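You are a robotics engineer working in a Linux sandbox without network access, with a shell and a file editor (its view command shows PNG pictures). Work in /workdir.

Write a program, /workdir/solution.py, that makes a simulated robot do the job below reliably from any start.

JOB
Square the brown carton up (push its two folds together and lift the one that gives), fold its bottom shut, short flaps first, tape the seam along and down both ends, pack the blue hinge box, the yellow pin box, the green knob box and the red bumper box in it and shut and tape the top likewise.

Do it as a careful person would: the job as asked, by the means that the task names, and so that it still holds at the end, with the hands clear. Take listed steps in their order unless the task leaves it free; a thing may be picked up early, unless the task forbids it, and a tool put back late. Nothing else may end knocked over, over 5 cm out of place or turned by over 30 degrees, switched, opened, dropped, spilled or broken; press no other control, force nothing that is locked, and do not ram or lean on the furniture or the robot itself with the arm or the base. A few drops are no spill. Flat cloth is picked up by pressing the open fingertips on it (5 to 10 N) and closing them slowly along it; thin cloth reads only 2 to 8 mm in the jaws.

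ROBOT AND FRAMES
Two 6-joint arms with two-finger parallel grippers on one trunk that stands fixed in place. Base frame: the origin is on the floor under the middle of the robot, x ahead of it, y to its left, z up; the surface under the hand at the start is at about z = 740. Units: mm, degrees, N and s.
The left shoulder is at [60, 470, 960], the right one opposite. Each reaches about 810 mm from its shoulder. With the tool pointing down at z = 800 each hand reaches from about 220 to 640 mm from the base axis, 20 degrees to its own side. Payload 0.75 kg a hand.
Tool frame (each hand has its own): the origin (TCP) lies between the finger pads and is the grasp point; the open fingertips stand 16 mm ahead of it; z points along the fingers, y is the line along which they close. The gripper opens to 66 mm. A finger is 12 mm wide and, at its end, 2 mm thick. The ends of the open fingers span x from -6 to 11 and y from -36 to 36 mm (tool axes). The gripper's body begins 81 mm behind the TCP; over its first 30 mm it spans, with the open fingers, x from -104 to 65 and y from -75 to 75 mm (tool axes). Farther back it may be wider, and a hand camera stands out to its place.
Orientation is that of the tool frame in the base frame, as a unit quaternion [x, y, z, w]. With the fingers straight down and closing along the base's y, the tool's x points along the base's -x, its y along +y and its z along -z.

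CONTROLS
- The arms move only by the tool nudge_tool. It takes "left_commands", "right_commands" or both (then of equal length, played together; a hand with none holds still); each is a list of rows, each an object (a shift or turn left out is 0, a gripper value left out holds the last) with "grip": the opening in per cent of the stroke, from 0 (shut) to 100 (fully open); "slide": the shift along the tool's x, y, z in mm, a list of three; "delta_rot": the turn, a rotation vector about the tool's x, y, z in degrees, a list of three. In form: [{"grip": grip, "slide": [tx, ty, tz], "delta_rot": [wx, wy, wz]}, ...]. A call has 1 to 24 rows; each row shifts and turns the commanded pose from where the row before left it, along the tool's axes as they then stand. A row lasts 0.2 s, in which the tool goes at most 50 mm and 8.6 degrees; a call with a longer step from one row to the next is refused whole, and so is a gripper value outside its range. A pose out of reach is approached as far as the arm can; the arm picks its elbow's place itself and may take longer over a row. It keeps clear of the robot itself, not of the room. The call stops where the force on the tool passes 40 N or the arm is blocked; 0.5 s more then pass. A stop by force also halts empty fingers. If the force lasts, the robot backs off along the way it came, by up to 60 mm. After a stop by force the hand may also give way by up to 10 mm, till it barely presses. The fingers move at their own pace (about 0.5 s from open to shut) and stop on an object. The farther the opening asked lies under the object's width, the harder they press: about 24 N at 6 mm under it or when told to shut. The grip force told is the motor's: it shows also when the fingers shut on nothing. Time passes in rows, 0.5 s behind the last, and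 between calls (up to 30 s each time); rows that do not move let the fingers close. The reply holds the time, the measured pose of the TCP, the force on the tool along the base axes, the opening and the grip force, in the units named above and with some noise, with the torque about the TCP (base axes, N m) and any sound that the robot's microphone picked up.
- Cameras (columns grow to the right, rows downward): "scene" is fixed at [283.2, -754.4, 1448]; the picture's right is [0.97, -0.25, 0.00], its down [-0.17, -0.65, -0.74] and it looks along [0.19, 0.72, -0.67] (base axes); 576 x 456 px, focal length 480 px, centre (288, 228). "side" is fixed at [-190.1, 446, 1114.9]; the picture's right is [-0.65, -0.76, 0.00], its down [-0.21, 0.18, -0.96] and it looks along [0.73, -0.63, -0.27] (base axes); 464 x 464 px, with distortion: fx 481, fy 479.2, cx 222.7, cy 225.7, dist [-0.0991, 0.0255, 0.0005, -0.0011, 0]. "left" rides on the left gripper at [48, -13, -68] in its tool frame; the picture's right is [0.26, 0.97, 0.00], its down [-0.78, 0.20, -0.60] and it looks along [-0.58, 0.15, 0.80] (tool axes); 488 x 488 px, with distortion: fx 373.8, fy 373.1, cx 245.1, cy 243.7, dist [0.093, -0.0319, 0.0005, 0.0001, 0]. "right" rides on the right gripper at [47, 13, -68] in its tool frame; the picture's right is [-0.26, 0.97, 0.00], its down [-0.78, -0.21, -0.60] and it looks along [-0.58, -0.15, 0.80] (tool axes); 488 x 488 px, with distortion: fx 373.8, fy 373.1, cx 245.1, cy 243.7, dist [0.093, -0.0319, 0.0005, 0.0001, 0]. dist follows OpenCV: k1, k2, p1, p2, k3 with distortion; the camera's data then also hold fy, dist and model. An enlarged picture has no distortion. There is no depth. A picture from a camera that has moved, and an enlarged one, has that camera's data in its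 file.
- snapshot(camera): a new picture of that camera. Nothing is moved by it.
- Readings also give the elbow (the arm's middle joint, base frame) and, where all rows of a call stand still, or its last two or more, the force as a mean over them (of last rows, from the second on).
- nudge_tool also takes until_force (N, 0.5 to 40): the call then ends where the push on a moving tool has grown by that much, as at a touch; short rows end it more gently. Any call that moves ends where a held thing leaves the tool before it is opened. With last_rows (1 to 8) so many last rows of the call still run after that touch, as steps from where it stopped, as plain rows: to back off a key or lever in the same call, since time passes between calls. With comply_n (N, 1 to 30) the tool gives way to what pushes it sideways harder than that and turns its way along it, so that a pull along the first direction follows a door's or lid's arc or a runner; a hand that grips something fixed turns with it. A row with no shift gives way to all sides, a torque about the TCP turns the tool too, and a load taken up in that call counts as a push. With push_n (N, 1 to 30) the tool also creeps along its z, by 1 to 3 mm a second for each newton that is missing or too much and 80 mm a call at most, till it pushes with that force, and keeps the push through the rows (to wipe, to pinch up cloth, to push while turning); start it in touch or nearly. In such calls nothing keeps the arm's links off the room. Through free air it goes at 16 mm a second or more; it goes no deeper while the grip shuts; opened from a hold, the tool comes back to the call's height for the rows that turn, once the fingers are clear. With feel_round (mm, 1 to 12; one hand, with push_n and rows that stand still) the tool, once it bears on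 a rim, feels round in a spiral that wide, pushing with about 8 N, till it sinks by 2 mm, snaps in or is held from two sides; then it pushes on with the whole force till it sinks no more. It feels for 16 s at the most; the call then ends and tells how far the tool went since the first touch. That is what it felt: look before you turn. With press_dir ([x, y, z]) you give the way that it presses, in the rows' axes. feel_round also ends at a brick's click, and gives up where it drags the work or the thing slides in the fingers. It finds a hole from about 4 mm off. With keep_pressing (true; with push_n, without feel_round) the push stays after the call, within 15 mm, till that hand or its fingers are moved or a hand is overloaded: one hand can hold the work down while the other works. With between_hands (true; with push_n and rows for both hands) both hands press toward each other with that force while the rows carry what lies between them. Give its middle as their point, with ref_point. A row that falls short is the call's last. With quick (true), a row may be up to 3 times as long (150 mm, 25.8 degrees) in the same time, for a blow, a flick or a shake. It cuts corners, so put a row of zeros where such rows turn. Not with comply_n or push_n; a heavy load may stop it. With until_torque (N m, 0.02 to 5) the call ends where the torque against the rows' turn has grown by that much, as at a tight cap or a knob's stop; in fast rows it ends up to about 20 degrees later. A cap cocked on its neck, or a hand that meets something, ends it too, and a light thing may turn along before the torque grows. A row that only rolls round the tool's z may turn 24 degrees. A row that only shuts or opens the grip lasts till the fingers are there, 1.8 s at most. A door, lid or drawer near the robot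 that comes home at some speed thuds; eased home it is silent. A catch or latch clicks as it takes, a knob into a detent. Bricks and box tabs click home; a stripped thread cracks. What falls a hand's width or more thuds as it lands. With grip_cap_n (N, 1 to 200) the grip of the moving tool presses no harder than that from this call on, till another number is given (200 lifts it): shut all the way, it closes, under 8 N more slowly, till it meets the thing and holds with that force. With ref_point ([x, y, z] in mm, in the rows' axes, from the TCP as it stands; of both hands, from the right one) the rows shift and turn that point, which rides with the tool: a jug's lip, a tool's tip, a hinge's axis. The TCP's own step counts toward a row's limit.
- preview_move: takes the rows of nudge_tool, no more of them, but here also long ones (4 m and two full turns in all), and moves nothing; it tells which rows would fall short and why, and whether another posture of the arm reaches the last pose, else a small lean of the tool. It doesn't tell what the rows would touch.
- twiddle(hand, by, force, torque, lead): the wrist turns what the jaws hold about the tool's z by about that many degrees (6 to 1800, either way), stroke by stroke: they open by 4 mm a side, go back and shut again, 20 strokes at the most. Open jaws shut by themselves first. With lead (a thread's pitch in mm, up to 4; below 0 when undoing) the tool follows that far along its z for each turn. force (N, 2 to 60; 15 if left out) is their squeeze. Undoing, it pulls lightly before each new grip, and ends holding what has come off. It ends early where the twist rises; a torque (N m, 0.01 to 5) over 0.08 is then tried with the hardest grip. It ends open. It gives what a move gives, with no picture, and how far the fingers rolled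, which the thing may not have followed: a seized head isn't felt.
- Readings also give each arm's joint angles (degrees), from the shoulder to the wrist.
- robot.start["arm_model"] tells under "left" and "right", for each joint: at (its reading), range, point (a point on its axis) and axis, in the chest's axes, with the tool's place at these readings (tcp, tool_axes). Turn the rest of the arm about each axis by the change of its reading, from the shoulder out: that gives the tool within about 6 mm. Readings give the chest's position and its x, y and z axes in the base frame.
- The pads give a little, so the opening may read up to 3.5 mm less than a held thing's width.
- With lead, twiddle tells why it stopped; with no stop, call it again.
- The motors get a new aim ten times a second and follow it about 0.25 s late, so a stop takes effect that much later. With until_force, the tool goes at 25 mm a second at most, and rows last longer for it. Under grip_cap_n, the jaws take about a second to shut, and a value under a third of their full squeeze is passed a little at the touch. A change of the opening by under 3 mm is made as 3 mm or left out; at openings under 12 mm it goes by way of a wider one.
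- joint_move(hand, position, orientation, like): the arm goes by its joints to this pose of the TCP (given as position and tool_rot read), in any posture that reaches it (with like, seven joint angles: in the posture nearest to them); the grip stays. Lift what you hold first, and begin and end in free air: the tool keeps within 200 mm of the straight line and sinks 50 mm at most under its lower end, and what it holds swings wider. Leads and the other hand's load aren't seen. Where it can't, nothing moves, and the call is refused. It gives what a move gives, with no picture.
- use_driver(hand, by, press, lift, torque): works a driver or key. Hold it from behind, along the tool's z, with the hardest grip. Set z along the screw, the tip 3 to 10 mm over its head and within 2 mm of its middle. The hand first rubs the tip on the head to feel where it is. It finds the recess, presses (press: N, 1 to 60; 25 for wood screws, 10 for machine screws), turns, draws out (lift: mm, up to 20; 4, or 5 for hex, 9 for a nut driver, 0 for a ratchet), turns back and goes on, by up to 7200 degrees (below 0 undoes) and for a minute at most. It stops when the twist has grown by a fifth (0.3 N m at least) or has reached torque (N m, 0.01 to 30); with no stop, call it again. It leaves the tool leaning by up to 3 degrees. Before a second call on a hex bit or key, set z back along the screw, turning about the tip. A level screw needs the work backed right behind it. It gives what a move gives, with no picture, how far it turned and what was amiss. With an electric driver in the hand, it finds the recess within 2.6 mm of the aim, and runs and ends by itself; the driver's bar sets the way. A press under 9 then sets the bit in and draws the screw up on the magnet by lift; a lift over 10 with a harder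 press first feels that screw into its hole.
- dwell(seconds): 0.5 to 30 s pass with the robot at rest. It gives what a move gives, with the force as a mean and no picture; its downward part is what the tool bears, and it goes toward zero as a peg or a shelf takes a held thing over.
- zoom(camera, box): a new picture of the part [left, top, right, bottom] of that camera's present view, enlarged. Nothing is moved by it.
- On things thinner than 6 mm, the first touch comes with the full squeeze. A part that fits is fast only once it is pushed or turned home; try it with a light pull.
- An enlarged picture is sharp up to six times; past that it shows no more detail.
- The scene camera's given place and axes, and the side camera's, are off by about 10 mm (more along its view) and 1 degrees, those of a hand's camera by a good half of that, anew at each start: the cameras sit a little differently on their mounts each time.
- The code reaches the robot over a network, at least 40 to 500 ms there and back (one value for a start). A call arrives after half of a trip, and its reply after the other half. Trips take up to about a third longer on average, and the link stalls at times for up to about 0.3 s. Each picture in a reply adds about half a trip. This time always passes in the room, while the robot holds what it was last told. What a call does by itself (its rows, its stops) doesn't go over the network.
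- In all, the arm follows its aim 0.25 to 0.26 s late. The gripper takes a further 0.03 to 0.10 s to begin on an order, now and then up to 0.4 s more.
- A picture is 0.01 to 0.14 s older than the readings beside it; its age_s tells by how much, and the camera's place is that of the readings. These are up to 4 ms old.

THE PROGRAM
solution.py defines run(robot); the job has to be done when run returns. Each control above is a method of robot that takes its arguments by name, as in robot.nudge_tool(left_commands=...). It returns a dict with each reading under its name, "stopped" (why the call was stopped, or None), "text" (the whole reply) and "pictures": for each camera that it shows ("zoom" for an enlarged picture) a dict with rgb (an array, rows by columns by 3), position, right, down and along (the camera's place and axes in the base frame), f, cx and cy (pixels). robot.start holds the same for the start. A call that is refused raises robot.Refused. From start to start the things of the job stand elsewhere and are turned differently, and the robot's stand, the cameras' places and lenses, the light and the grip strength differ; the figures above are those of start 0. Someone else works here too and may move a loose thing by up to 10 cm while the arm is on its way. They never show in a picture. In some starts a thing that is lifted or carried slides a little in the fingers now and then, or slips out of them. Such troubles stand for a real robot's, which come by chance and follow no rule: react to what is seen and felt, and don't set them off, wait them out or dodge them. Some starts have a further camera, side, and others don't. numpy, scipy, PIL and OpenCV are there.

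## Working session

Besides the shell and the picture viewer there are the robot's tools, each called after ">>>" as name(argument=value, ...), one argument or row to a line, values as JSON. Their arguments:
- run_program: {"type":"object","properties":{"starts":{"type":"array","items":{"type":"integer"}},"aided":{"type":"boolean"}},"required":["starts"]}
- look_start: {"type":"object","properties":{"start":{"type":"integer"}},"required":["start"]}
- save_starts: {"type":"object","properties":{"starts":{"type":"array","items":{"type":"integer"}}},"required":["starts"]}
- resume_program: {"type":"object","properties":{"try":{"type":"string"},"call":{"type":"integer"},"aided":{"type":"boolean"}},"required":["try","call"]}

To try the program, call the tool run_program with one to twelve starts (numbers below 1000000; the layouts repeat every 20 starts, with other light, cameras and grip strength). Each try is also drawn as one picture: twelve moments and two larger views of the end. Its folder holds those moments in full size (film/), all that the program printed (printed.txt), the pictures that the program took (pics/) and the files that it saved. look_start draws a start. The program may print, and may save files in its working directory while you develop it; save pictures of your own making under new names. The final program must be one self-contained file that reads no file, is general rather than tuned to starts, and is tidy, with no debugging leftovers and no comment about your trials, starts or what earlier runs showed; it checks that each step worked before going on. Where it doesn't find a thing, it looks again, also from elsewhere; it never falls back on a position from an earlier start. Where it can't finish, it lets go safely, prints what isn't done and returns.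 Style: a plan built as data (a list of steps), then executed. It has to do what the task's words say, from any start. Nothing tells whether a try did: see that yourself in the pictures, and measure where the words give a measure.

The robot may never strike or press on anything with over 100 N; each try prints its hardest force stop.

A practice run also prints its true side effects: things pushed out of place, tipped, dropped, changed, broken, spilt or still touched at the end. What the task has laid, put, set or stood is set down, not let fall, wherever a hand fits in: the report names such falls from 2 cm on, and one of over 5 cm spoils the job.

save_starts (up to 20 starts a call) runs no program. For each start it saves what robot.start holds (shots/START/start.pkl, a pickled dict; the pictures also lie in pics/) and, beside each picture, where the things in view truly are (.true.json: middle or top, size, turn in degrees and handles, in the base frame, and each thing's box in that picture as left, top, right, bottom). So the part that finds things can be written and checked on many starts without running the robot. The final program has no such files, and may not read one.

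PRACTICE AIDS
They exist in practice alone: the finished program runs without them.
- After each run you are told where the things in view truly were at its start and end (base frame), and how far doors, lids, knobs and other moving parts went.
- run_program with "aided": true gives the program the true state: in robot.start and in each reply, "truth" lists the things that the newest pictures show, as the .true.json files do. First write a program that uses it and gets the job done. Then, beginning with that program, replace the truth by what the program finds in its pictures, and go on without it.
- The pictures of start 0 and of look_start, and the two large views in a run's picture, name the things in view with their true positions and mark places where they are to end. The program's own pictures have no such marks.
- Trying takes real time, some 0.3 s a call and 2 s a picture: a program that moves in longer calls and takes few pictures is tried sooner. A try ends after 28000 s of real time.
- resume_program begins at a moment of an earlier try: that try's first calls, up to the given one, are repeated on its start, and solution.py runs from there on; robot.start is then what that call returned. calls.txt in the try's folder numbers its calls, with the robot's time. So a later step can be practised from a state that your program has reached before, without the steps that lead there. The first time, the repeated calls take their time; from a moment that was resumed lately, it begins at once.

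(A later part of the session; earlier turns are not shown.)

```bash
cd /workdir && cat src/20_calib.py src/30_things.py dev/devtools.py dev/x.sh dev/dry.py
```

```text
# ---------------------------------------------------------------- calibration

# Postures that show the bench from many sides, in an order that is free to swing through.
SURVEY = {
    "left": [(-80, 38, 34, 60, 118, 49), (-39, 40, 30, -30, 71, -100), (-72, 8, 95, 34, 43, -144),
             (-80, -21, 134, 50, 73, -8), (1, 34, 70, -52, 100, 43), (1, -8, 125, -64, 71, 17)],
    "right": [(-9, -6, 95, 59, 81, 73), (-20, 8, 106, 42, 90, -64), (71, -19, 136, -56, 80, -8),
              (65, 40, 59, -58, 103, -53), (53, 48, 30, -18, 109, 76), (62, -9, 105, -29, 33, 148)],
}
PARKED = {"left": vec(-15, -25, 115, 0, 85, -15), "right": vec(15, -25, 115, 0, 85, 15)}

# Outline of an open finger as its hand camera sees it, in the tool frame: (from, to, samples).
FINGER_OUTLINE = [((-18.0, 37.4, -27.7), (-3.4, 33.3, 11.8), 14),
                  ((0.8, 32.8, 16.4), (5.8, 32.8, 16.4), 5),
                  ((8.8, 35.9, 13.5), (15.1, 49.9, -18.2), 14)]


def sample(image, pixels):
    return map_coordinates(image, [pixels[..., 1], pixels[..., 0]], order=1, mode="nearest")


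def fit_mount(arm, views):
    """How the camera sits on the hand, from where its open fingers show."""
    view = views[0]
    brightest = np.sort([v.rgb[..., 0] for v in views], axis=0)[-2:].mean(0)
    image = np.log(cv2.GaussianBlur(brightest, (0, 0), 0.8) + 25)
    flips = [vec(1, s, 1) for s in (1, -1)]
    points = np.vstack([np.linspace(a, b, n) * f for f in flips for a, b, n in FINGER_OUTLINE])
    along = np.vstack([[unit(np.subtract(b, a)) * f * f[1]] * n for f in flips for a, b, n in FINGER_OUTLINE])
    six = np.zeros(6)

    def shown(six, points):
        return view.pixels(points, small_pose(six) @ arm.given_camera)

    for reach in (70, 45, 25, 12, 6, 3):
        here = shown(six, points)
        outward = unit(shown(six, points + 0.1 * along) - here)[:, ::-1] * (1, -1)
        offsets = np.arange(-reach, reach + 0.1, 0.25)
        profile = sample(image, here[:, None] + offsets[:, None] * outward[:, None])
        rise = np.exp(profile[:, 6:]) - np.exp(profile[:, :-6]) if reach < 4 else profile[:, 6:] - profile[:, :-6]
        edge = here + offsets[3:-3][rise.argmax(1), None] * outward
        good = view.inside(edge) & (rise.max(1) > 0.15)
        six = least_squares(
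            lambda s: np.r_[((shown(s, points) - edge) * outward).sum(1)[good] / max(0.5, reach / 8),
                            s / (6, 6, 6, 0.7, 0.7, 0.7)], six, loss="soft_l1").x
    return six


def match_views(views):
    """Pairs of rays (view, ray, view, ray) that show the same spot."""
    sift = cv2.SIFT_create(1500, contrastThreshold=0.015)
    found = []
    for view in views:
        keys, marks = sift.detectAndCompute(cv2.cvtColor(view.rgb, cv2.COLOR_RGB2GRAY), None)
        found.append((view.local_rays([np.subtract(k.pt, 0.25) for k in keys]),
                      np.sqrt(marks / marks.sum(1, keepdims=True))))
    pairs = []
    for i, (rays_i, marks_i) in enumerate(found):
        for j, (rays_j, marks_j) in enumerate(found[:i]):
            alike = marks_i @ marks_j.T
            best = np.argpartition(-alike, 1, axis=1)[:, :2]
            unlike = 1 - np.take_along_axis(alike, best, 1)
            good = (unlike[:, 0] < 0.58 * unlike[:, 1]) & (alike.argmax(0)[best[:, 0]] == np.arange(len(best)))
            a, b = rays_i[good], rays_j[best[good, 0]]
            moved = np.linalg.norm(a - b, axis=1) > 0.02
            a, b = a[moved], b[moved]
            if len(a) < 12:
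                continue
            _, fits = cv2.findEssentialMat(a[:, :2] / a[:, 2:], b[:, :2] / b[:, 2:], np.eye(3),
                                           cv2.RANSAC, 0.999, 1 / 374)
            if fits is not None and fits.sum() >= 10:
                pairs += [(i, p, j, q) for p, q, ok in zip(a, b, fits[:, 0]) if ok]
    return pairs


def fit_joint_zeros(rig, views):
    """Find the joints' zeros and the cameras' mounts that make all views agree.

    Returns for each hand how many matched spots bear the result out.
    """
    pairs = match_views(views)
    if not pairs:
        return dict.fromkeys(HANDS, 0)
    first, rays_a, second, rays_b = (np.array(column) for column in zip(*pairs))
    count = len(views)
    prior = np.concatenate([np.r_[np.zeros(6), fit_mount(rig.arms[h], [v for v in views if v.camera == h])]
                            for h in HANDS] + [np.zeros(6 * count)])
    spread = np.r_[[1, 1, 1, 3, 3, 5, 0.8, 0.8, 0.8, 0.3, 0.3, 0.3] * 2, [0.5, 0.5, 0.5, 0.1, 0.1, 0.1] * count]
    state = prior.copy()

    def camera(i, state):
        own = state[12 * HANDS.index(views[i].camera):][:12]
        pose, slack = rig.true_camera(views[i], own[:6], small_pose(own[6:])), state[24 + 6 * i:][:6]
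        return Pose(pose.p + slack[:3], turn(slack[3:]) @ pose.R)

    for scale in (30, 20, 10, 10, 5, 3, 2, 1, 1, 0.7, 0.5, 0.5):
        poses = [camera(i, state) for i in range(count)]
        chain = np.zeros((count, 6, len(state)))
        for i, pose in enumerate(poses):
            chain[i, :, 24 + 6 * i:30 + 6 * i] = np.eye(6)
            for k in 12 * HANDS.index(views[i].camera) + np.arange(12):
                other = camera(i, state + 0.01 * (np.arange(len(state)) == k))
                chain[i, :, k] = np.r_[other.p - pose.p, turn_of(other.R @ pose.R.T)] / 0.01
        places, turns = np.array([p.p for p in poses]), np.array([p.R for p in poses])
        a, b = np.einsum("nij,nj->ni", turns[first], rays_a), np.einsum("nij,nj->ni", turns[second], rays_b)
        base, normal = places[second] - places[first], np.cross(a, b)
        by_a, by_b = np.cross(a, np.cross(b, base)), np.cross(b, np.cross(base, a))
        pixel = np.sqrt((by_a ** 2 + by_b ** 2).sum(1)) / views[0].focal[0]
        miss = (base * normal).sum(1) / pixel
        across = normal - unit(base) * (normal * unit(base)).sum(1, keepdims=True)
        slope = (np.einsum("ni,nik->nk", np.c_[-across, np.radians(by_a)], chain[first])
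                 + np.einsum("ni,nik->nk", np.c_[across, np.radians(by_b)], chain[second]))
        weight = 1 / (1 + (miss / scale) ** 2) / scale
        slope *= (weight / pixel)[:, None]
        state -= np.linalg.solve(slope.T @ slope + np.diag(spread ** -2),
                                 slope.T @ (miss * weight) + (state - prior) / spread ** 2)
    for k, hand in enumerate(HANDS):
        rig.arms[hand].zero = state[12 * k:12 * k + 6]
        rig.arms[hand].mount = small_pose(state[12 * k + 6:12 * k + 12])
    for i, view in enumerate(views):
        view.pose = camera(i, state)
    owners = np.array([v.camera for v in views])[np.r_[first, second]][np.tile(np.abs(miss) < 1, 2)]
    return {h: int((owners == h).sum()) for h in HANDS}


def survey(rig):
    views = []
    for hand in HANDS:
        rig.swing(PARKED)
        for posture in SURVEY[hand]:
            rig.swing({hand: vec(*posture)})
            rig.wait()
            views.append(rig.look(hand))
    rig.swing(PARKED)
    return views


# ---------------------------------------------------------------- the things of the job

TABLE = 740.0

# The carton's frame lies in the middle of its walls: x toward the left (short) wall,
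# y toward the back (long) wall, z toward its top. Lengths run between the creases.
LENGTH, WIDTH, BOARD = 240.0, 170.0, 3.5
LONG_CREASE, SHORT_CREASE, FLAP = 50.6, 47.0, 85.5

# ---- development helpers
import os,pickle,hashlib,time
from PIL import Image
np.set_printoptions(precision=1,suppress=True,linewidth=200)
def start_key(robot):
    m=robot.start['pictures']['scene']['position'] if 'scene' in robot.start.get('pictures',{}) else None
    return None if m is None else '_'.join(str(int(round(v))) for v in m)
def save_view(v,name):
    Image.fromarray(v.rgb).save(name+'.png'); pickle.dump(v.__dict__|{'given':(v.given.p,v.given.R),'pose':(v.pose.p,v.pose.R)},open(name+'.pkl','wb'))
def load_view(f):
    d=pickle.load(open(f,'rb')); v=View.__new__(View); v.__dict__.update(d); v.given=Pose(*d['given']); v.pose=Pose(*d['pose']); return v
class Counting:
    def __init__(s,robot,n=0): s._r=robot; s.n=n; s.start=robot.start; s.Refused=robot.Refused; s.truth=robot.start.get('truth')
    def __getattr__(s,name):
        f=getattr(s._r,name)
        def g(**kw):
            s.n+=1; r=f(**kw)
            if r.get('truth'): s.truth=r['truth']
            if r.get('stopped'): print(f'   #{s.n} stopped:',r['stopped'])
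            for k in r:
                if 'sound' in k or 'heard' in k: print(f'   #{s.n}',k,r[k])
            odd=[l for l in r.get('text','').splitlines() if not l.startswith(('clock','left','right','chest','heard','truth')) and name in('nudge_tool','joint_move')]
            if odd and not r.get('stopped'): print(f'   #{s.n} text:',str(odd)[:400])
            return r
        return g
def start_no(): return os.getcwd().split('start')[-1].split('_')[0]
def dev_rig(robot):
    rig=Rig(Counting(robot)); f=f'/workdir/cal/{start_no()}.pk'
    for h in HANDS: rig.jump(h,PARKED[h])
    if os.path.exists(f):
        for h,(z,p,R) in pickle.load(open(f,'rb')).items(): rig.arms[h].zero=z; rig.arms[h].mount=Pose(p,R)
    else:
        views=survey(rig); print(fit_joint_zeros(rig,views)); os.makedirs('/workdir/cal',exist_ok=True)
        for i,v in enumerate(views): save_view(v,f'/workdir/cal/{start_no()}_{i:02d}')
        pickle.dump({h:(a.zero,a.mount.p,a.mount.R) for h,a in rig.arms.items()},open(f,'wb'))
    return rig
class _P(pickle.Pickler):
    def persistent_id(s,o):
        if isinstance(o,type) and globals().get(o.__name__) is o and o.__name__ not in('Rotation',): return 'c:'+o.__name__
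        if isinstance(o,Counting): return 'robot'
def checkpoint(obj,name):
    rig=obj if isinstance(obj,Rig) else obj.rig
    rig.wait()
    with open(name+'.ck','wb') as f: pickle.dump(rig.robot.n,f); _P(f).dump(obj)
    print('CHECKPOINT',name,rig.robot.n)
def restore(robot,path):
    with open('/workdir/runs/'+path+'.ck','rb') as f:
        c=Counting(robot,pickle.load(f))
        class U(pickle.Unpickler):
            def persistent_load(s,i): return c if i=='robot' else globals()[i[2:]]
        o=U(f).load(); rig=o if isinstance(o,Rig) else o.rig
        if not hasattr(rig,'held'): rig.held={h:[] for h in HANDS}; rig.blocks={}
        if not hasattr(rig,'point'): rig.point={h:np.zeros(3) for h in HANDS}
        return o
def things(rig): return {t['name'].replace('brown carton ','').replace('brown ',''):t for t in rig.robot.truth or []}
def tell(rig,tag='',hands=HANDS,more=()):
    T=things(rig); s=f'#{rig.robot.n} {tag}'
    for h in hands: s+=f" {h[0].upper()}{rig.pose(h).p.round().astype(int).tolist()} e{(rig.pose(h).p-rig.aimed(h).p).round().astype(int).tolist()} f{np.round(force(rig,h)).astype(int).tolist()} w{rig.width(h):.0f}"
    for n in('carton',)+tuple(more):
        if n in T: t=T[n]; s+=f" | {n} {[int(v) for v in t['centre']]} y{t.get('yaw')} t{t.get('tilt')}"
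    s+=' '+' '.join(f"{''.join(w[0] for w in n.split()[:2])}{t['now']:.0f}" for n,t in sorted(T.items()) if 'now' in t and n not in('back wall','left wall') and (abs(t['now'])>1))
    print(s.replace(', ',','))
    log(rig,tag)
LOG=[]
def log(rig,tag=''):
    LOG.append(dict(tag=tag,aim={h:rig.arms[h].joints(rig.sent[h],rig.aim[h]) for h in HANDS},nom=dict(rig.aim),trend=dict(rig.trend),q={h:rig.arms[h].read_joints(rig.reply) for h in HANDS},reply={k:v for k,v in rig.reply.items() if k not in('pictures','text')}))
    pickle.dump(LOG,open('log.pk','wb'))
def shot(rig,cam,name,at=None,size=250):
    if cam in HANDS and at is None: v=rig.look(cam); save_view(v,name); return v
    if at is None: p=rig.robot.snapshot(camera=cam)['pictures'][cam]
    else:
        v=rig.look(cam) if cam in HANDS else View(pickle.load(open(f'/workdir/shots/{int(start_no())%20}/start.pkl','rb'))['pictures'][cam],cam)
        u=v.pixels(vec(*at)); r=size*v.focal[0]/norm(vec(*at)-v.pose.p)
        H,W=v.rgb.shape[:2]
        p=rig.robot.zoom(camera=cam,box=[int(max(0,u[0]-r)),int(max(0,u[1]-r)),int(min(W,u[0]+r)),int(min(H,u[1]+r))])['pictures']['zoom']
    v=View(p,cam); save_view(v,name); return v
def tip(p,R): return Pose(vec(*p)-R@vec(3,0,16),R)
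def chisel(p,heading,pitch,width=66):
    d=unit(heading); z=d*cos(pitch)-Z*sin(pitch); R=axes(z,x=-X)
    s=np.sign(R[2,1]); 
    return Pose(vec(*p)-R@vec(3,-s*(width/2+1),16),R)
def lowtip(rig,h,width=66):
    P=rig.pose(h); s=np.sign(P.R[2,1]); return P(vec(3,-s*(width/2+1),16))
def gun_in_hand(rig,h='right'):
    t=things(rig)['red tape gun']; P=rig.pose(h).inv(); c=P(t['centre']); hd=P(t['handles'][0]); d=c-hd
    print('    gun in hand: centre',c,'handle',hd,'phi %.1f'%atan2(-d[0],d[2]),'world',t['centre'],t['yaw'],t['tilt'],t['foot_top_z'])
    return c,hd
def true_hold(rig,h='right'):
    t=things(rig)['red tape gun']; P=rig.pose(h).inv(); c=P(t['centre']); hd=P(t['handles'][0]); d=c-hd
    u=unit(d*[1,0,1]); v=Y*np.sign(d[1]); R=np.column_stack([u,v,np.cross(u,v)])
    R=R@rz(np.sign(d[1])*0+ (atan2(abs(d[1]),norm(d*[1,0,1]))-atan2(17,93.4)))
    return Pose(c,R)
ROLLER=vec(143.5,-46.5,0)
def gun_pose(p,t,lean):
    t=unit(t); u=-Z*cos(lean)-t*sin(lean); v=-t*cos(lean)+Z*sin(lean); R=np.column_stack([u,v,np.cross(u,v)])
    return Pose(vec(*p)-R@ROLLER,R)
def roller(rig,h='right'): return (rig.pose(h)@true_hold(rig,h))(ROLLER)
def true_carton(rig,refresh=False):
    if refresh: rig.robot.snapshot(camera='scene'); rig.wait()
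    T=things(rig); th=90.
    for n in('left wall','right wall'):
        if n in T: th=T[n]['now']
    if 'back wall' in T: th=180-T['back wall']['now']
    d=vec(-cos(th),sin(th),0); n=vec(sin(th),cos(th),0)
    W={'front':-85*d-Y*1.75,'back':85*d+Y*1.75,'left':120*X+1.75*n,'right':-120*X-1.75*n}
    A=[];B=[]
    for k,w in W.items():
        t=T.get('carton' if k=='front' else k+' wall')
        if t: A.append(w);B.append(t['centre'])
        for e,s in(('top',1),('bottom',-1)):
            t=T.get(f'{k} {e} flap')
            if t: A.append(w+Z*s*(50.6 if k in('front','back') else 47));B.append(t['pivot'])
    A=np.array(A);B=np.array(B); R=Rotation.align_vectors(B-B.mean(0),A-A.mean(0))[0].as_matrix()
    K=Pose(B.mean(0)-R@A.mean(0),R); return K,th
def say_carton(rig,tag=''):
    K,th=true_carton(rig); print('   ',tag,'K',K.p,'yaw %.1f'%K.yaw,'Z',K.R[:,2]*100,'th',th)
def upright(K):
    x=K.R[:,0]*np.sign(K.R[1,0]-0.5*K.R[0,0]); return Pose(K.p,axes(Z,x=x))
def span(lo,hi): return Pose((vec(*lo)+hi)/2),(vec(*hi)-lo)/2
def furnish(rig,U=None,half=(126,91,136)):
    rig.blocks.update(table=span((255,-900,0),(1100,400,740)),platform=span((-400,-330,0),(185,330,840)),leaflet=span((610,-480,740),(900,20,1010)),
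      gun=span((300,-650,740),(640,-470,800)),boxes=span((350,10,740),(530,240,792)))
    if U is not None: rig.blocks['carton']=(U,vec(*half))
def force_from(arm,aim,q,trend):
    J=np.column_stack([arm.give(q+arm.zero,e) for e in np.eye(3)]); d=aim-q-arm.sag(q+arm.zero)-arm.FRICTION*trend
    w=1/(arm.FRICTION+0.1); return np.linalg.lstsq(J*w[:,None],d*w,rcond=None)[0]
def force(rig,h): a=rig.arms[h]; return force_from(a,a.joints(rig.sent[h],rig.aim[h]),a.read_joints(rig.reply),rig.trend[h])
DRYK=[None]
#!/bin/bash
cd /workdir; F="dev/flaps.py dev/gun.py dev/shut.py dev/clamp.py dev/shut2.py $@"; python3 dev/dry.py $F && dev/mk.sh $F
"""dry run: python3 dev/dry.py dev/eN.py  (kinematics only; truth frozen at the checkpoint)"""
import sys,os
exec(open('/workdir/dev/off.py').read())
for f in sys.argv[1:]: exec(compile(open(f).read(),f,'exec'))
_tell=tell
os.makedirs('/workdir/tmp/dry_start17',exist_ok=True); os.chdir('/workdir/tmp/dry_start17')
class Dry:
    Refused=ValueError
    def __init__(s): s.start={}; s.rig=None; s.low={h:99 for h in HANDS}
    def any(s,**kw):
        r=dict(s.rig.reply); r['stopped']=None
        for h in HANDS:
            a=s.rig.arms[h]; P=a.tool(s.rig.aim[h]); r[h+'_position']=P.p; r[h+'_tool_rot']=Rotation.from_matrix(P.R).as_quat()
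            r[h+'_joint angles']=np.insert(s.rig.aim[h]*a.mirror,2,0)
            for row in kw.get(h+'_commands',[]):
                if 'grip' in row: r[h+'_gripper_width']=max(row['grip']*0.66,0)
        return r
    def __getattr__(s,n): return s.any
dry=Dry(); _restore=restore
def restore(robot,path):
    o=_restore(robot,path); rig=o if isinstance(o,Rig) else o.rig; dry.rig=rig; rig.robot.truth=rig.reply.get('truth'); return o
def shot(*a,**k): pass
def checkpoint(*a): pass
SG={h:99 for h in HANDS}; _cmd=Rig.command; CL={h:99 for h in HANDS}
def _c(s,h,q,f):
    dry.low[h]=min(dry.low[h],s.arms[h].margin(q)); SG[h]=min(SG[h],abs(q[4])); CL[h]=min(CL[h],s.clearance(h,q,but=('carton',))[0]); return _cmd(s,h,q,f)
Rig.command=_c
def tell(rig,tag="",*a,**k):
    print(tag,*[f'{h[0]}{rig.joints(h).round().astype(int).tolist()} m{dry.low[h]:.0f} c{CL[h]:.0f}'.replace(', ',',') for h in HANDS if dry.low[h]<99]); CL.update({h:99 for h in HANDS}); dry.low={h:99 for h in HANDS}
def say_carton(*a): pass
DRYK=[None]; tell=_tell
_tc=true_carton
def true_carton(rig,r=False): return (DRYK[0],90) if DRYK[0] else _tc(rig)
run(dry)
```

```bash
cd /workdir && for f in dev/flaps.py dev/shut.py dev/shut2.py dev/clamp.py dev/gun.py dev/e35.py dev/e34.py dev/e17.py dev/e23.py; do echo "#### $f"; cat $f; done
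```

```text
#### dev/flaps.py
def fingertip(p,z,x,finger=0,width=66):
    R=axes(z,x=x); return Pose(p-R@vec(3,finger*(width/2+1),16),R)
def on_flap(out,phi,r,gap=0):
    n=out*cos(phi)+Z*sin(phi); long=abs(out[1])>0.5
    return out*(86.7 if long else 121.7)+Z*(50.6 if long else 47)+r*(Z*cos(phi)-out*sin(phi))+(2+gap)*n,n
def down(heading,pitch): return unit(heading)*cos(pitch)-Z*sin(pitch)
def short_push(U,s,phi,F=0,gap=0):
    p,n=on_flap(s*X,phi,np.interp(phi,(0,90),(65,55)),gap)
    return (U@fingertip(p,down(-s*X,np.interp(phi,(0,135),(40,64))),Z)).pushing(-F*U.R@n)
def far_push(U,phi,F=0,gap=0,side=0):
    p,n=on_flap(-Y,phi,66,gap)
    return (U@fingertip(p+X*60,down(-X*0.8+Y,np.interp(phi,(0,90),(35,45))),Z)).pushing(U.R@(-F*n+side*Y))
def near_push(U,phi,F=0,gap=0):
    p,n=on_flap(Y,phi,np.interp(phi,(30,90),(64,53)),gap)
    return (U@fingertip(p-X*45,-Z,X,-1)).pushing(-F*U.R@n)
def wedge(U,z,tw=10): return U@fingertip(vec(0,31,47+z),down(-Y,84),rz(tw)@-Y)
def hold(U,x,z=0,F=0,pitch=40): return (U@fingertip(vec(x,0,52.5+z),down(-X,pitch),Z)).pushing(-F*Z)
def pin(U,z=0,F=0,fx=0): return (U@fingertip(vec(10,-66,52.5+z),down(-X*cos(65)+Y*sin(65),33),Z)).pushing(U.R@vec(fx,0,-F))
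def grasp_ends(U,s,z,gap=0,F=0,pitch=55): return (U@fingertip(vec(s*(128+gap),0,z),down(-s*X,pitch),-Z)).pushing(-s*F*U.R[:,0])
SIDE={'left':1,'right':-1}
def furnish(rig,U=None,half=(126,91,136)):
    rig.blocks.update(table=span((255,-900,0),(1100,400,740)),platform=span((-400,-330,0),(185,330,840)),leaflet=(Pose((615,-230,740),ry(18))+ry(18)@vec(60,0,140),vec(60,240,145)),
      gun=span((300,-650,740),(640,-470,800)),boxes=span((350,10,740),(530,240,792)))
    if U is not None: rig.blocks['carton']=(U,vec(*half))
def shift(rig,U,V,z=20,lift=8,F=5):
    path=[U+Z*lift]+[U.toward(V,a)+Z*lift for a in np.linspace(0,1,7)[1:]]
    for h,s in SIDE.items():
        rig.grip(h,66); rig.travel(h,grasp_ends(U,s,z,30),*[grasp_ends(k,s,z) for k in path])
    tell(rig,'ready',HANDS)
    rig.move_both({h:[grasp_ends(U,s,z,3),grasp_ends(U,s,z,0,F)] for h,s in SIDE.items()},step=6); say_carton(rig)
    rig.move_both({h:[grasp_ends(k,s,z,0,F) for k in path[:2]] for h,s in SIDE.items()},step=12,swing=4); say_carton(rig)
    rig.move_both({h:[grasp_ends(k,s,z,0,F) for k in path[2:]+[V]] for h,s in SIDE.items()},step=12,swing=4); tell(rig,'put',HANDS)
    rig.move_both({h:[grasp_ends(V,s,z),grasp_ends(V,s,z,30)] for h,s in SIDE.items()},step=5)
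#### dev/shut.py
def shorts(rig):
    U=upright(true_carton(rig)[0]); furnish(rig,U)
    for h in HANDS: rig.grip(h,0)
    P={h:[short_push(U,s,0,0,25)]+[short_push(U,s,f,4*min(1,f/50)) for f in np.linspace(0,124,14)] for h,s in SIDE.items()}
    for h in HANDS: rig.travel(h,*P[h])
    rig.move_both(P,step=8); rig.wait(4); tell(rig,'short',HANDS)
    rig.move_both({h:[short_push(U,s,f) for f in (105,85,60)]+[short_push(U,s,60).back(90)] for h,s in SIDE.items()},step=12); tell(rig,'',HANDS)
def shut(rig):
    U=upright(true_carton(rig)[0]); furnish(rig,U); rig.grip('right',58); rig.grip('left',0)
    N=[far_push(U,0,0,25)]+[far_push(U,f,7*min(1,f/12)) for f in np.linspace(0,90,13)]
    tw=max((0,5,-5,10,-10,15,-15),key=lambda t:min(6,rig.arms['right'].room([wedge(U,130,t),wedge(U,-19,t)]))); W=lambda z:wedge(U,z,tw); print('twist',tw)
    rig.travel('left',*N); rig.travel('right',W(130),W(-19))
    rig.move('right',W(35)); rig.move('right',W(5),W(-19).pushing(-5*Z),step=5); tell(rig,'wedge',HANDS)
    rig.move('left',*N[1:],far_push(U,90,12),step=6); tell(rig,'far',HANDS)
    rig.move('right',W(20),W(130),step=15); tell(rig,'',HANDS)
    V=upright(true_carton(rig)[0])
    furnish(rig,V-Z*42,(126,91,95)); rig.blocks['flap']=(V+V.R@vec(0,87,90),vec(120,3,46))
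    A=np.linspace(0,90,13); F=[near_push(V,0,0,20)+Z*60,near_push(V,0,0,20)]+[near_push(V,f,7*min(1,f/12)) for f in A]+[near_push(V,90,14)]
    B=[far_push(U,90,20,0,-0.7*min(0,f.force@V.R[:,1])) for f in F]
    rig.grip('right',66); rig.travel('right',*F); rig.move('left',B[0],step=5)
    rig.move_both({'right':F[1:7],'left':B[1:7]},step=7); tell(rig,'near30',HANDS)
    rig.move_both({'right':F[7:],'left':B[7:]},step=7); tell(rig,'near',HANDS); print(V.inv()(F[-1](vec(3,0,16))))
    del rig.blocks['flap']
    rig.move('left',far_push(U,90),far_push(U,90,0,30).back(30),step=8); rig.grip('left',66)
    U=upright(true_carton(rig)[0])
    rig.travel('left',hold(U,90,35),hold(U,85)); rig.move('left',hold(U,85,8),hold(U,85),hold(U,85,0,16),step=6)
    rig.move('right',near_push(V,90),near_push(V,90,0,50),step=10); tell(rig,'held',HANDS); say_carton(rig)
def pinch(U,z=0,cam=1): return U@Pose((0,86.7,128+z),axes(-Z,x=cam*X))
def drag(rig,U,V):
    furnish(rig,U); path=[U.toward(V,a) for a in np.linspace(0,1,7)]
    cam=max((1,-1),key=lambda c:rig.arms['right'].room([pinch(k,0,c) for k in path]))
    rig.grip('right',40); rig.travel('right',pinch(U,60,cam),*[pinch(k,0,cam) for k in path])
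    rig.move('right',pinch(U,0,cam),step=12); print('grip',rig.grip('right',0,grip_cap_n=14)); say_carton(rig)
    rig.move('right',*[pinch(k,2,cam) for k in path],pinch(V,0,cam),step=10,swing=4); tell(rig,'dragged'); say_carton(rig)
    rig.grip('right',40,grip_cap_n=200); rig.move('right',pinch(V,60,cam),step=15); say_carton(rig)
#### dev/shut2.py
def wedge(U,z,y=22,tilt=0): return U@fingertip(vec(0,y,z),down(-Y,90-tilt),Y)
def far_push(U,phi,F=0,gap=0,side=0):
    p,n=on_flap(-Y,phi,66,gap)
    return (U@fingertip(p+X*70,down(-X*0.9+Y,np.interp(phi,(0,90),(33,42))),Z)).pushing(U.R@(-F*n+side*Y))
def say(rig,tag,U,hands=HANDS):
    tell(rig,tag,hands); K=upright(true_carton(rig)[0])
    if 'dry' not in globals(): print('      ',*[f"{h[0]} {K.inv()(rig.pose(h)((3,0,16))).round()} f{(K.R.T@force(rig,h)).round()}" for h in hands],'K',U.inv()(K.p),'%.1f'%wrap(K.yaw-U.yaw),true_carton(rig)[1])
def shut(rig,entry=56):
    U=upright(true_carton(rig)[0]); furnish(rig,U); rig.grip('right',36); rig.grip('left',0)
    N=[far_push(U,0,0,25)]+[far_push(U,f,6*min(1,f/15)) for f in np.linspace(0,90,13)]
    rig.travel('left',*N); rig.travel('right',wedge(U,175,8),wedge(U,20))
    rig.move('right',wedge(U,90,18,-7)); rig.move('right',wedge(U,entry,20,-7),step=10); rig.grip('right',66); say(rig,'in',U)
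    rig.move('right',wedge(U,40,20,-5).pushing(-5*Z),wedge(U,27,22,2).pushing(-8*Z),step=5); say(rig,'wedge',U); checkpoint(rig,'w')
    rig.move('left',*N[1:5],step=6); say(rig,'far22',U)
    rig.move('left',*N[5:11],step=6); say(rig,'far67',U)
    rig.move('left',far_push(U,75,10),step=6)
    rig.grip('right',40); rig.move('right',wedge(U,45,20,-4),wedge(U,175,20,-4),step=15); say(rig,'out',U)
    rig.move('left',far_push(U,90,14),step=6); say(rig,'flat',U); checkpoint(rig,'f')
    V=upright(true_carton(rig)[0])
    furnish(rig,V-Z*42,(126,91,95)); rig.blocks['flap']=(V+V.R@vec(0,87,90),vec(120,3,46))
    A=np.linspace(0,90,13); F=[near_push(V,0,0,20)+Z*60,near_push(V,0,0,20)]+[near_push(V,f,6*min(1,f/15)) for f in A]+[near_push(V,90,14)]
    B=[far_push(U,90,20,0,-0.7*min(0,f.force@V.R[:,1])) for f in F]
    rig.grip('right',66); rig.travel('right',*F); rig.move('left',B[0],step=5)
    rig.move_both({'right':F[1:7],'left':B[1:7]},step=7); say(rig,'near30',V)
    rig.move_both({'right':F[7:],'left':B[7:]},step=7); say(rig,'near',V)
    del rig.blocks['flap']
    rig.move('left',far_push(U,90),far_push(U,90,0,30).back(30),step=8); rig.grip('left',66)
    U=upright(true_carton(rig)[0])
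    rig.travel('left',hold(U,90,35),hold(U,85)); rig.move('left',hold(U,85,8),hold(U,85),hold(U,85,0,16),step=6)
    rig.move('right',near_push(V,90),near_push(V,90,0,50),step=10); say(rig,'held',V); say_carton(rig)
#### dev/clamp.py
def clamp(K,s,at,roll,pitch,gap=0,F=0,width=66):
    """hand on the end wall at x=s*123.5; roll 0 = camera toward -z of K; pitch about the finger line."""
    R=rx(roll)@axes(down(-s*X,pitch),x=-Z)
    edge=3-5*np.clip(pitch/12,-1,1)
    return (K@Pose(vec(s*(123.5+gap),*at)-R@vec(edge,0,16),R)).pushing(-s*F*K.R[:,0])
def carry(rig,path,at,hold,F=6):
    """hold: hand -> (roll, pitches along the path)"""
    P={h:[clamp(K,SIDE[h],at,r,p,0,F) for K,p in zip(path,ps)] for h,(r,ps) in hold.items()}
    A={h:clamp(path[0],SIDE[h],at,r,ps[0],25) for h,(r,ps) in hold.items()}
    B={h:clamp(path[-1],SIDE[h],at,r,ps[-1],25) for h,(r,ps) in hold.items()}
    for h in HANDS: rig.grip(h,66); rig.travel(h,A[h],*P[h],B[h])
    tell(rig,'ready',HANDS)
    rig.move_both({h:[P[h][0].pushing(0*Z),P[h][0]] for h in HANDS},step=6); say_carton(rig)
    rig.move_both({h:P[h][1:-2] for h in HANDS},step=15,swing=5); tell(rig,'air',HANDS); say_carton(rig,str(path[-3].p))
    rig.move_both({h:P[h][-2:-1] for h in HANDS},step=15,swing=5); say_carton(rig,str(path[-2].p))
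    rig.move_both({h:[P[h][-1],P[h][-1].pushing(0*Z),B[h]] for h in HANDS},step=4); tell(rig,'put',HANDS); say_carton(rig)
#### dev/gun.py
ROLLER=vec(141.5,-51,0)
GUN_COM=vec(30,0,0)
GUN_BALLS=np.array([(36,13.5,0,62),(143.5,-46.5,0,30),(95,-25,0,40),(-100,-15,0,25),(-140,-15,0,25)])
def gun_hold(phi,u=-42): return Pose((u,-15,0),axes(vec(cos(phi),0,-sin(abs(phi))),x=vec(-1,0,-1)*np.sign(phi)))
def raised(G,H,i,yaw=0,back=1.0):
    P=G.turned(G.R[:,1]*i,G(vec(153,0,-29))); d=(G(H.p)-P(H.p))*(1,1,0)*back
    P=P+d; return P.turned(Z*yaw,P(H.p))
LASTHOLD=[gun_hold(70).inv()]
def true_hold(rig,h='right'):
    t=things(rig).get('red tape gun')
    if t is None or 'dry' in globals(): return LASTHOLD[0]
    P=rig.pose(h).inv(); c=P(t['centre']); d=c-P(t['handles'][0])
    w=unit(np.cross(d,Y)); u=turn(-w*atan2(17,93.4))@unit(d)
    LASTHOLD[0]=Pose(c,np.column_stack([u,np.cross(w,u),w])); return LASTHOLD[0]
def say_gun(rig,U=None):
    if 'dry' in globals(): return
    g=true_hold(rig).inv(); G=rig.pose('right')@g.inv(); s=''
    if U is not None: u=U.R.T@G.R[:,0]; s=f'inU {U.inv()(G(ROLLER))} lean {atan2(-u[0],-u[2]):.1f} side {np.degrees(np.arcsin(u[1])):.1f}'
    print('     hold',g.p,'phi %.1f'%atan2(-g.R[2,2],g.R[0,2]),'twist %.1f'%np.degrees(np.arcsin(g.R[0,1])),s or G(ROLLER),'' if 'red tape gun' in things(rig) else 'STALE')
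def roll(rig,U,x,z,lean,F=(0,0)):
    H=true_hold(rig); rig.point['right']=H(ROLLER)
    return (gun_pose(U(vec(x,0,52.4+z)),U.R[:,0],lean)@H.inv()).pushing(U.R@vec(F[0],0,F[1]))
def roll(rig,U,H,x,z,lean,F=(0,0),K=90.):
    rig.point['right']=H(ROLLER); f=U.R@vec(F[0],0,F[1])
    G=gun_pose(U(vec(x,0,52.4+z)),U.R[:,0],lean); T=G@H.inv()
    tq=(np.cross(G(ROLLER)-T.p,f)+np.cross(G(GUN_COM)-T.p,3.5*Z))@G.R[:,2]
    return T.turned(G.R[:,2]*tq/K,T.p).pushing(f)
def tell(rig,tag='',hands=('right',),U=None):
    T=things(rig); s=f'#{rig.robot.n} {tag}'
    for h in hands: s+=f" {h[0].upper()} e{(rig.pose(h).p-rig.aimed(h).p).round().astype(int).tolist()} f{np.round(force(rig,h)).astype(int).tolist()} w{rig.width(h):.1f}"
    if 'carton' in T: t=T['carton']; s+=f" | {[int(v) for v in t['centre']]} y{t.get('yaw')} t{t.get('tilt')}"
    s+=' '+' '.join(f"{''.join(w[0] for w in n.split()[:2])}{t['now']:.0f}" for n,t in sorted(T.items()) if 'now' in t and 'flap' in n and 5<abs(t['now']) and abs(t['now']-90)>0.6)
    if 'dry' in globals(): print(tag,*[f'{h[0]}{rig.joints(h).round().astype(int).tolist()} m{dry.low[h]:.0f} c{CL[h]:.0f} s{SG[h]:.0f}' for h in HANDS if dry.low[h]<99]); [d.update({h:99 for h in HANDS}) for d in(CL,SG,dry.low)]
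    else: print(s.replace(', ',','),end='' if U else '\n'); U and say_gun(rig,U)
#### dev/e35.py
def run(robot):
    rig=restore(robot,'052_start17/y'); DRYK[0]=Pose((385,-185,876),rz(130)); shut(rig); checkpoint(rig,'a')
#### dev/e34.py
def run(robot):
    rig=restore(robot,'047_start17/s'); U=upright(true_carton(rig)[0]); V=Pose((385,-185,876),rz(130))
    drag(rig,U,V); DRYK[0]=V; checkpoint(rig,'y')
    shut(rig)
    checkpoint(rig,'a')
#### dev/e17.py
def square(rig,C0):
    U=C0.R[:,1]
    def frame(th): return C0-U*np.interp(th,(25,70),(0,100))
    A=lambda th,C:C(vec(0,-120-170*cos(th),3.5+170*sin(th)))
    R=lambda th,C:chisel(A(th,C),U,70)
    Ls=[];Rs=[]
    for th in(2,2.1,4,7,10,15,20,25,32,40,48,55,62,70,80,90,97):
        C=frame(th); F=np.interp(th,(2,2.1,10,25,50),(4,18,18,10,7)); f=F*unit(C(vec(0,120,3.5))-A(th,C))-Z*np.interp(th,(70,90),(0,3))
        Ls.append(chisel(C(vec(0,121,1.5)),-U,np.interp(th,(40,70),(66,42)),2).pushing(-(f@U)*U-2*Z)); Rs.append(R(th,C).pushing(f))
    rig.move_both({'left':Ls,'right':Rs},step=6); tell(rig)
    L=rig.aimed('left')
    rig.move('right',R(97,C).pushing(-8*Z+2*U))
    rig.move('left',L+U*10,L+U*40+Z*60,L+U*150+Z*150)
    rig.move('right',*[R(th,C).pushing(-np.interp(th,(97,125),(8,5))*Z+np.interp(th,(97,125),(2,0))*U) for th in np.linspace(97,134,9)],step=10); tell(rig)
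    rig.wait(4); tell(rig)
    rig.move('right',*[R(th,C).pushing(-np.interp(th,(88,135),(0,5))*Z) for th in np.linspace(134,88,10)],R(88,C)+Z*10-U*30,R(88,C)+Z*60-U*100,step=10); tell(rig)
def clamp(K,side,at,pitch,gap,force,camera):
    camera=camera*side
    inward=-side*X; R=axes(inward*cos(pitch)+camera*Z*sin(pitch),x=camera*Z)
    return (K@tip(side*X*(123.5+gap)+at,R)).pushing(K.R@inward*force)
def run(robot):
    rig=restore(robot,'019_start17/a')
    square(rig,Pose((383,-160,740),rz(-1)))
    K,th=true_carton(rig,True); say_carton(rig)
    S={'left':1,'right':-1}; at=vec(0,22,0)
    rig.grip('left',66)
    goal=Pose((385,-170,740+136),np.column_stack([Y,X,-Z]))
    path=[K+Z*40]+[Pose((K+Z*85).toward(goal+Z*35,a).p,K.toward(goal,a).R) for a in(0.2,0.5,0.8,1)]+[goal+Z*8]
    q={h:rig.arms[h].posture([clamp(K,s,at,0,40,0,1)+Z*120]+[clamp(k,s,at,0,0,6,1) for k in [K]+path],rig.joints(h)) for h,s in S.items()}; print(q,[rig.joints(h) for h in HANDS])
    rig.move('left',rig.aimed('left')+Z*120)
    rig.swing(q)
    rig.move_both({h:[clamp(K,s,at,0,25,0,1)] for h,s in S.items()})
    rig.move_both({h:[clamp(K,s,at,0,0,0,1),clamp(K,s,at,0,0,6,1)] for h,s in S.items()},step=6); tell(rig); say_carton(rig)
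    rig.move_both({h:[clamp(k,s,at,0,0,6,1) for k in path] for h,s in S.items()},step=15,swing=5); tell(rig); say_carton(rig)
    rig.move_both({h:[clamp(goal-Z*1,s,at,0,0,6,1),clamp(goal,s,at,0,0,0,1),clamp(goal,s,at,0,30,0,1)] for h,s in S.items()},step=4); tell(rig); say_carton(rig)
    print([rig.joints(h) for h in HANDS])
    shot(rig,'scene','s1',(400,-200,880),300)
    checkpoint(rig,'a')
#### dev/e23.py
def fingertip(p,z,x,finger=0,width=66):
    R=axes(z,x=x); return Pose(p-R@vec(3,finger*(width/2+1),16),R)
def on_flap(out,phi,r,gap=0):
    n=out*cos(phi)+Z*sin(phi); long=abs(out[1])>0.5
    return out*(86.7 if long else 121.7)+Z*(50.6 if long else 47)+r*(Z*cos(phi)-out*sin(phi))+(2+gap)*n,n
def down(heading,pitch): return unit(heading)*cos(pitch)-Z*sin(pitch)
def short_push(U,s,phi,F=0,gap=0):
    p,n=on_flap(s*X,phi,np.interp(phi,(0,90),(65,55)),gap)
    return (U@fingertip(p,down(-s*X,np.interp(phi,(0,135),(40,64))),Z)).pushing(-F*U.R@n)
def near_push(U,phi,F=0,gap=0):
    p,n=on_flap(Y,phi,66,gap)
    return (U@fingertip(p+X*45,down(-X-0.6*Y,np.interp(phi,(0,90),(35,42))),-Z)).pushing(-F*U.R@n)
def wedge(U,z): return U@fingertip(vec(0,-35,47+z),down(Y,83),Y)
def far_push(U,phi,F=0,gap=0):
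    p,n=on_flap(-Y,phi,np.interp(phi,(0,90),(66,53)),gap)
    return (U@fingertip(p-X*30,down(X,55),Z,1)).pushing(-F*U.R@n)
def hold(U,x,z=0,F=0,pitch=45): return (U@fingertip(vec(x,0,52.5+z),down(-X,pitch),Z)).pushing(-F*Z)
NORMAL=vec(0,0,90,0,60,0)
def vee(U,gap=0,F=(0,0,0)):
    line=unit(vec(0,-1,1)); z=unit(vec(0.75,-0.55,-0.55)); z=unit(z-line*(z@line))
    R=axes(z,y=line); mid=vec(0,88.5-23.5,52.4-23.5)+gap*unit(vec(0,1,1))
    return (U@Pose(mid-R@vec(3,0,16),R)).pushing(U.R@vec(*F))
def far_push(U,phi,F=0,gap=0):
    p,n=on_flap(-Y,phi,np.interp(phi,(30,90),(64,53)),gap)
    return (U@fingertip(p+X*55,down(-X,np.interp(phi,(0,90),(27,40))),Z,-1)).pushing(-F*U.R@n)
def run(robot):
    rig=restore(robot,'035_start17/w')
    U=upright(true_carton(rig)[0])
    N=[near_push(U,f,7*min(1,f/12)) for f in np.linspace(0,90,13)]
    rig.move('left',*N,near_push(U,90,10),step=6); tell(rig); say_carton(rig)
    rig.move('right',wedge(U,20),wedge(U,130),step=15); tell(rig)
    U=upright(true_carton(rig)[0])
    furnish(rig,U-Z*42,(126,91,95)); rig.blocks['flap']=(U+U.R@vec(0,-87,90),vec(120,3,46))
    rig.travel('right',vee(U,45),vee(U)); rig.move('right',vee(U,5),vee(U),vee(U,0,(0,-2,-11)),step=8); tell(rig); say_carton(rig)
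    rig.move('left',rig.aimed('left')+Z*30+Y*20); rig.grip('left',66)
    F=[far_push(U,0,0,12)+Y*95+Z*20,far_push(U,0,0,12)]+[far_push(U,f,7*min(1,f/12)) for f in np.linspace(0,90,13)]+[far_push(U,90,14)]
    V=[vee(U,0,(0,-2-0.8*max(0,f.force@U.R[:,1]),-11)) for f in F]
    rig.travel('left',*F); tell(rig); print(U.inv()(F[-1](vec(3,0,16))))
    rig.move_both({'left':F[1:7],'right':V[1:7]},step=7); tell(rig)
    rig.move_both({'left':F[7:],'right':V[7:]},step=7); tell(rig); say_carton(rig)
    shot(rig,'side','s1',(400,-170,950),200)
    rig.move('right',vee(U),vee(U,60),step=10); tell(rig); say_carton(rig)
    checkpoint(rig,'a')
```

View /workdir/start0/pics/000_scene.png

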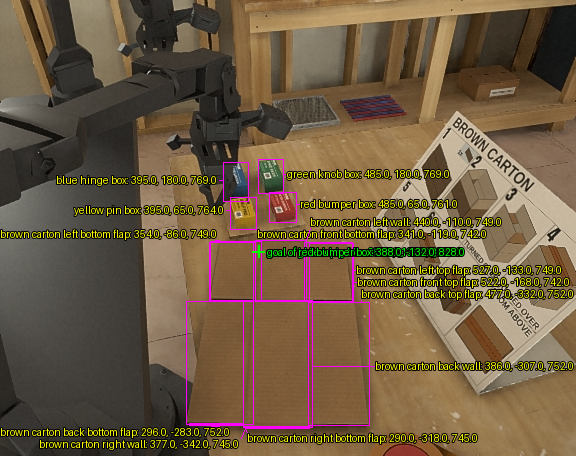

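```bash
cd /workdir && cat runs/054_start17/printed.txt; ls runs/054_start17 runs/054_start17/film; python3 -c "
import json;d=json.load(open('shots/17/pics/000_scene.true.json'));print(json.dumps(d)[:1500])"
```

```text
#66 in L e[-1,2,0] f[1,-2,0] w0.0 R e[0,-1,0] f[0,1,0] w62.4 | [322,-245,876] y-51.0 t90 lb73 rb78
       l [  77. -115.  116.] f[-2.  0. -0.] r [ 4. 20. 56.] f[ 1. -0. -0.] K [-4.9  0.4 -0. ] 0.1 87.7
#67 wedge L e[0,2,0] f[1,-2,0] w0.0 R e[1,-3,-4] f[3,4,-9] w57.6 | [319,-250,876] y-50.0 t90 lb95 rb100
       l [  75. -121.  116.] f[-3.  0. -0.] r [ 2. 18. 23.] f[ 1. -5. -9.] K [-5.   5.6 -0. ] 0.9 87.9
CHECKPOINT w 68
#69 far22 L e[3,0,-1] f[-7,0,-2] w0.0 R e[-2,-6,-7] f[4,4,-6] w60.2 | [317,-254,880] y-49.0 t90 bb13 lb99 rb105
       l [ 72. -77. 108.] f[ 4.  5. -2.] r [ 3. 18. 16.] f[ 1. -6. -6.] K [-5.9  9.4  4.3] 1.6 88.0
#70 far67 L e[35,19,0] f[-7,-5,-7] w0.0 R e[-4,-8,-8] f[6,7,-6] w60.7 | [317,-258,880] y-48.0 t89 bb17 lb100 rb107
       l [ 62. -82.  73.] f[ 1.  9. -7.] r [ 2. 19. 14.] f[ 1. -9. -6.] K [-4.6 12.1  5.6] 3.5 88.9
#73 out L e[-15,-4,-21] f[-1,3,2] w0.0 R e[1,-2,-1] f[-1,0,2] w39.9 | [328,-311,876] y-22.0 t90 lb74 rb78
       l [ 54. -95.  48.] f[ 3. -3.  2.] r [ -0. -30. 174.] f[1. 0. 2.] K [-16.7  47.    0. ] 29.6 88.0
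#74 flat L e[-8,5,-31] f[0,2,0] w0.0 R e[1,-2,-1] f[-1,0,1] w39.9 | [328,-311,876] y-22.0 t90 lb74 rb78
       l [  52. -104.   21.] f[ 0. -2.  0.] r [ -0. -31. 174.] f[1. 0. 1.] K [-16.7  47.    0. ] 29.6 88.0
CHECKPOINT f 75
#79 near30 L e[-20,6,-51] f[-1,1,0] w0.0 R e[0,3,-2] f[2,4,-2] w66.0 | [337,-296,876] y-2.0 t90 lb74 rb78
       l [  5. -95.   0.] f[ 1. -1.  0.] r [-56.  55. 105.] f[-1. -4. -2.] K [ 27.1 -12.9   0. ] 19.6 88.3
#80 near L e[-9,13,-54] f[1,-1,2] w0.0 R e[4,-9,-6] f[-3,2,-7] w66.0 | [348,-292,876] y9.0 t90 lb74 rb94
       l [-29. -95.  -3.] f[-1.  1.  2.] r [-62.  61.  47.] f[ 3. -2. -7.] K [ 33.1 -15.2  -0. ] 30.0 88.6
Traceback (most recent call last):
  File "solution.py", line 947, in run
    rig=restore(robot,'052_start17/y'); DRYK[0]=Pose((385,-185,876),rz(130)); shut(rig); checkpoint(rig,'a')
                                                                              ~~~~^^^^^
  File "solution.py", line 944, in shut
    rig.travel('left',hold(U,90,35),hold(U,85)); rig.move('left',hold(U,85,8),hold(U,85),hold(U,85,0,16),step=6)
    ~~~~~~~~~~^^^^^^^^^^^^^^^^^^^^^^^^^^^^^^^^^
  File "solution.py", line 479, in travel
    self.go(hand, self.arms[hand].posture(poses, self.joints(hand)), step)
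                  ~~~~~~~~~~~~~~~~~~~~~~~^^^^^^^^^^^^^^^^^^^^^^^^^^
  File "solution.py", line 250, in posture
    raise Failed(f"the {self.name} hand cannot reach {poses[0].p.round()}")
<run_path>.Failed: the left hand cannot reach [ 234. -222.  972.]
runs/054_start17:
calls.txt
f.ck
film
film.png
printed.txt
solution.py
w.ck

runs/054_start17/film:
00_133s.png
01_133s.png
02_144s.png
03_144s.png
04_154s.png
05_154s.png
06_162s.png
07_162s.png
08_174s.png
09_174s.png
10_183s.png
11_183s.png
{"time_s": 0.0, "things": [{"name": "brown carton", "centre": [440.0, -150.0, 742.0], "size": [240.0, 101.0, 4.0], "yaw": -90.0, "tilt": 0, "foot_top_z": [740.0, 743.0], "box": [211, 239, 337, 298]}, {"name": "blue hinge box", "centre": [395.0, 180.0, 769.0], "size": [95.0, 50.0, 40.0], "yaw": -90.0, "tilt": 0, "foot_top_z": [749.0, 789.0], "box": [82, 325, 172, 408]}, {"name": "brown carton inside", "top": [395.0, -150.0, 828.0], "size": [228.0, 158.0], "yaw": -90.0}, {"name": "yellow pin box", "centre": [395.0, 65.0, 764.0], "size": [70.0, 45.0, 30.0], "yaw": -90.0, "tilt": 0, "foot_top_z": [749.0, 779.0], "box": [169, 291, 230, 349]}, {"name": "green knob box", "centre": [485.0, 180.0, 769.0], "size": [80.0, 45.0, 40.0], "yaw": -90.0, "tilt": 0, "foot_top_z": [749.0, 789.0], "box": [53, 293, 128, 361]}, {"name": "red bumper box", "centre": [485.0, 65.0, 761.0], "size": [70.0, 45.0, 25.0], "yaw": -90.0, "tilt": 0, "foot_top_z": [749.0, 774.0], "box": [132, 262, 191, 313]}, {"name": "spares board", "centre": [440.0, 125.0, 744.0], "size": [230.0, 170.0, 9.0], "yaw": -90.0, "tilt": 0, "foot_top_z": [740.0, 749.0], "box": [41, 262, 250, 426]}, {"name": "brown carton left bottom flap", "centre": [350.0, -115.0, 749.0], "handles": [[315.0, -142.0, 750.0]], "moves": "turns", "axis": [0.0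, -1.0, 0.03], "pivot": [393.0, -115.0, 749.0], "now": 0.0, "shut_open": [90.0, 0.0], "box": [255, 239, 372, 326]}, {"name": "brown carton front bottom flap", "centre": [346.0, -150.0, 742.0], "ha
```

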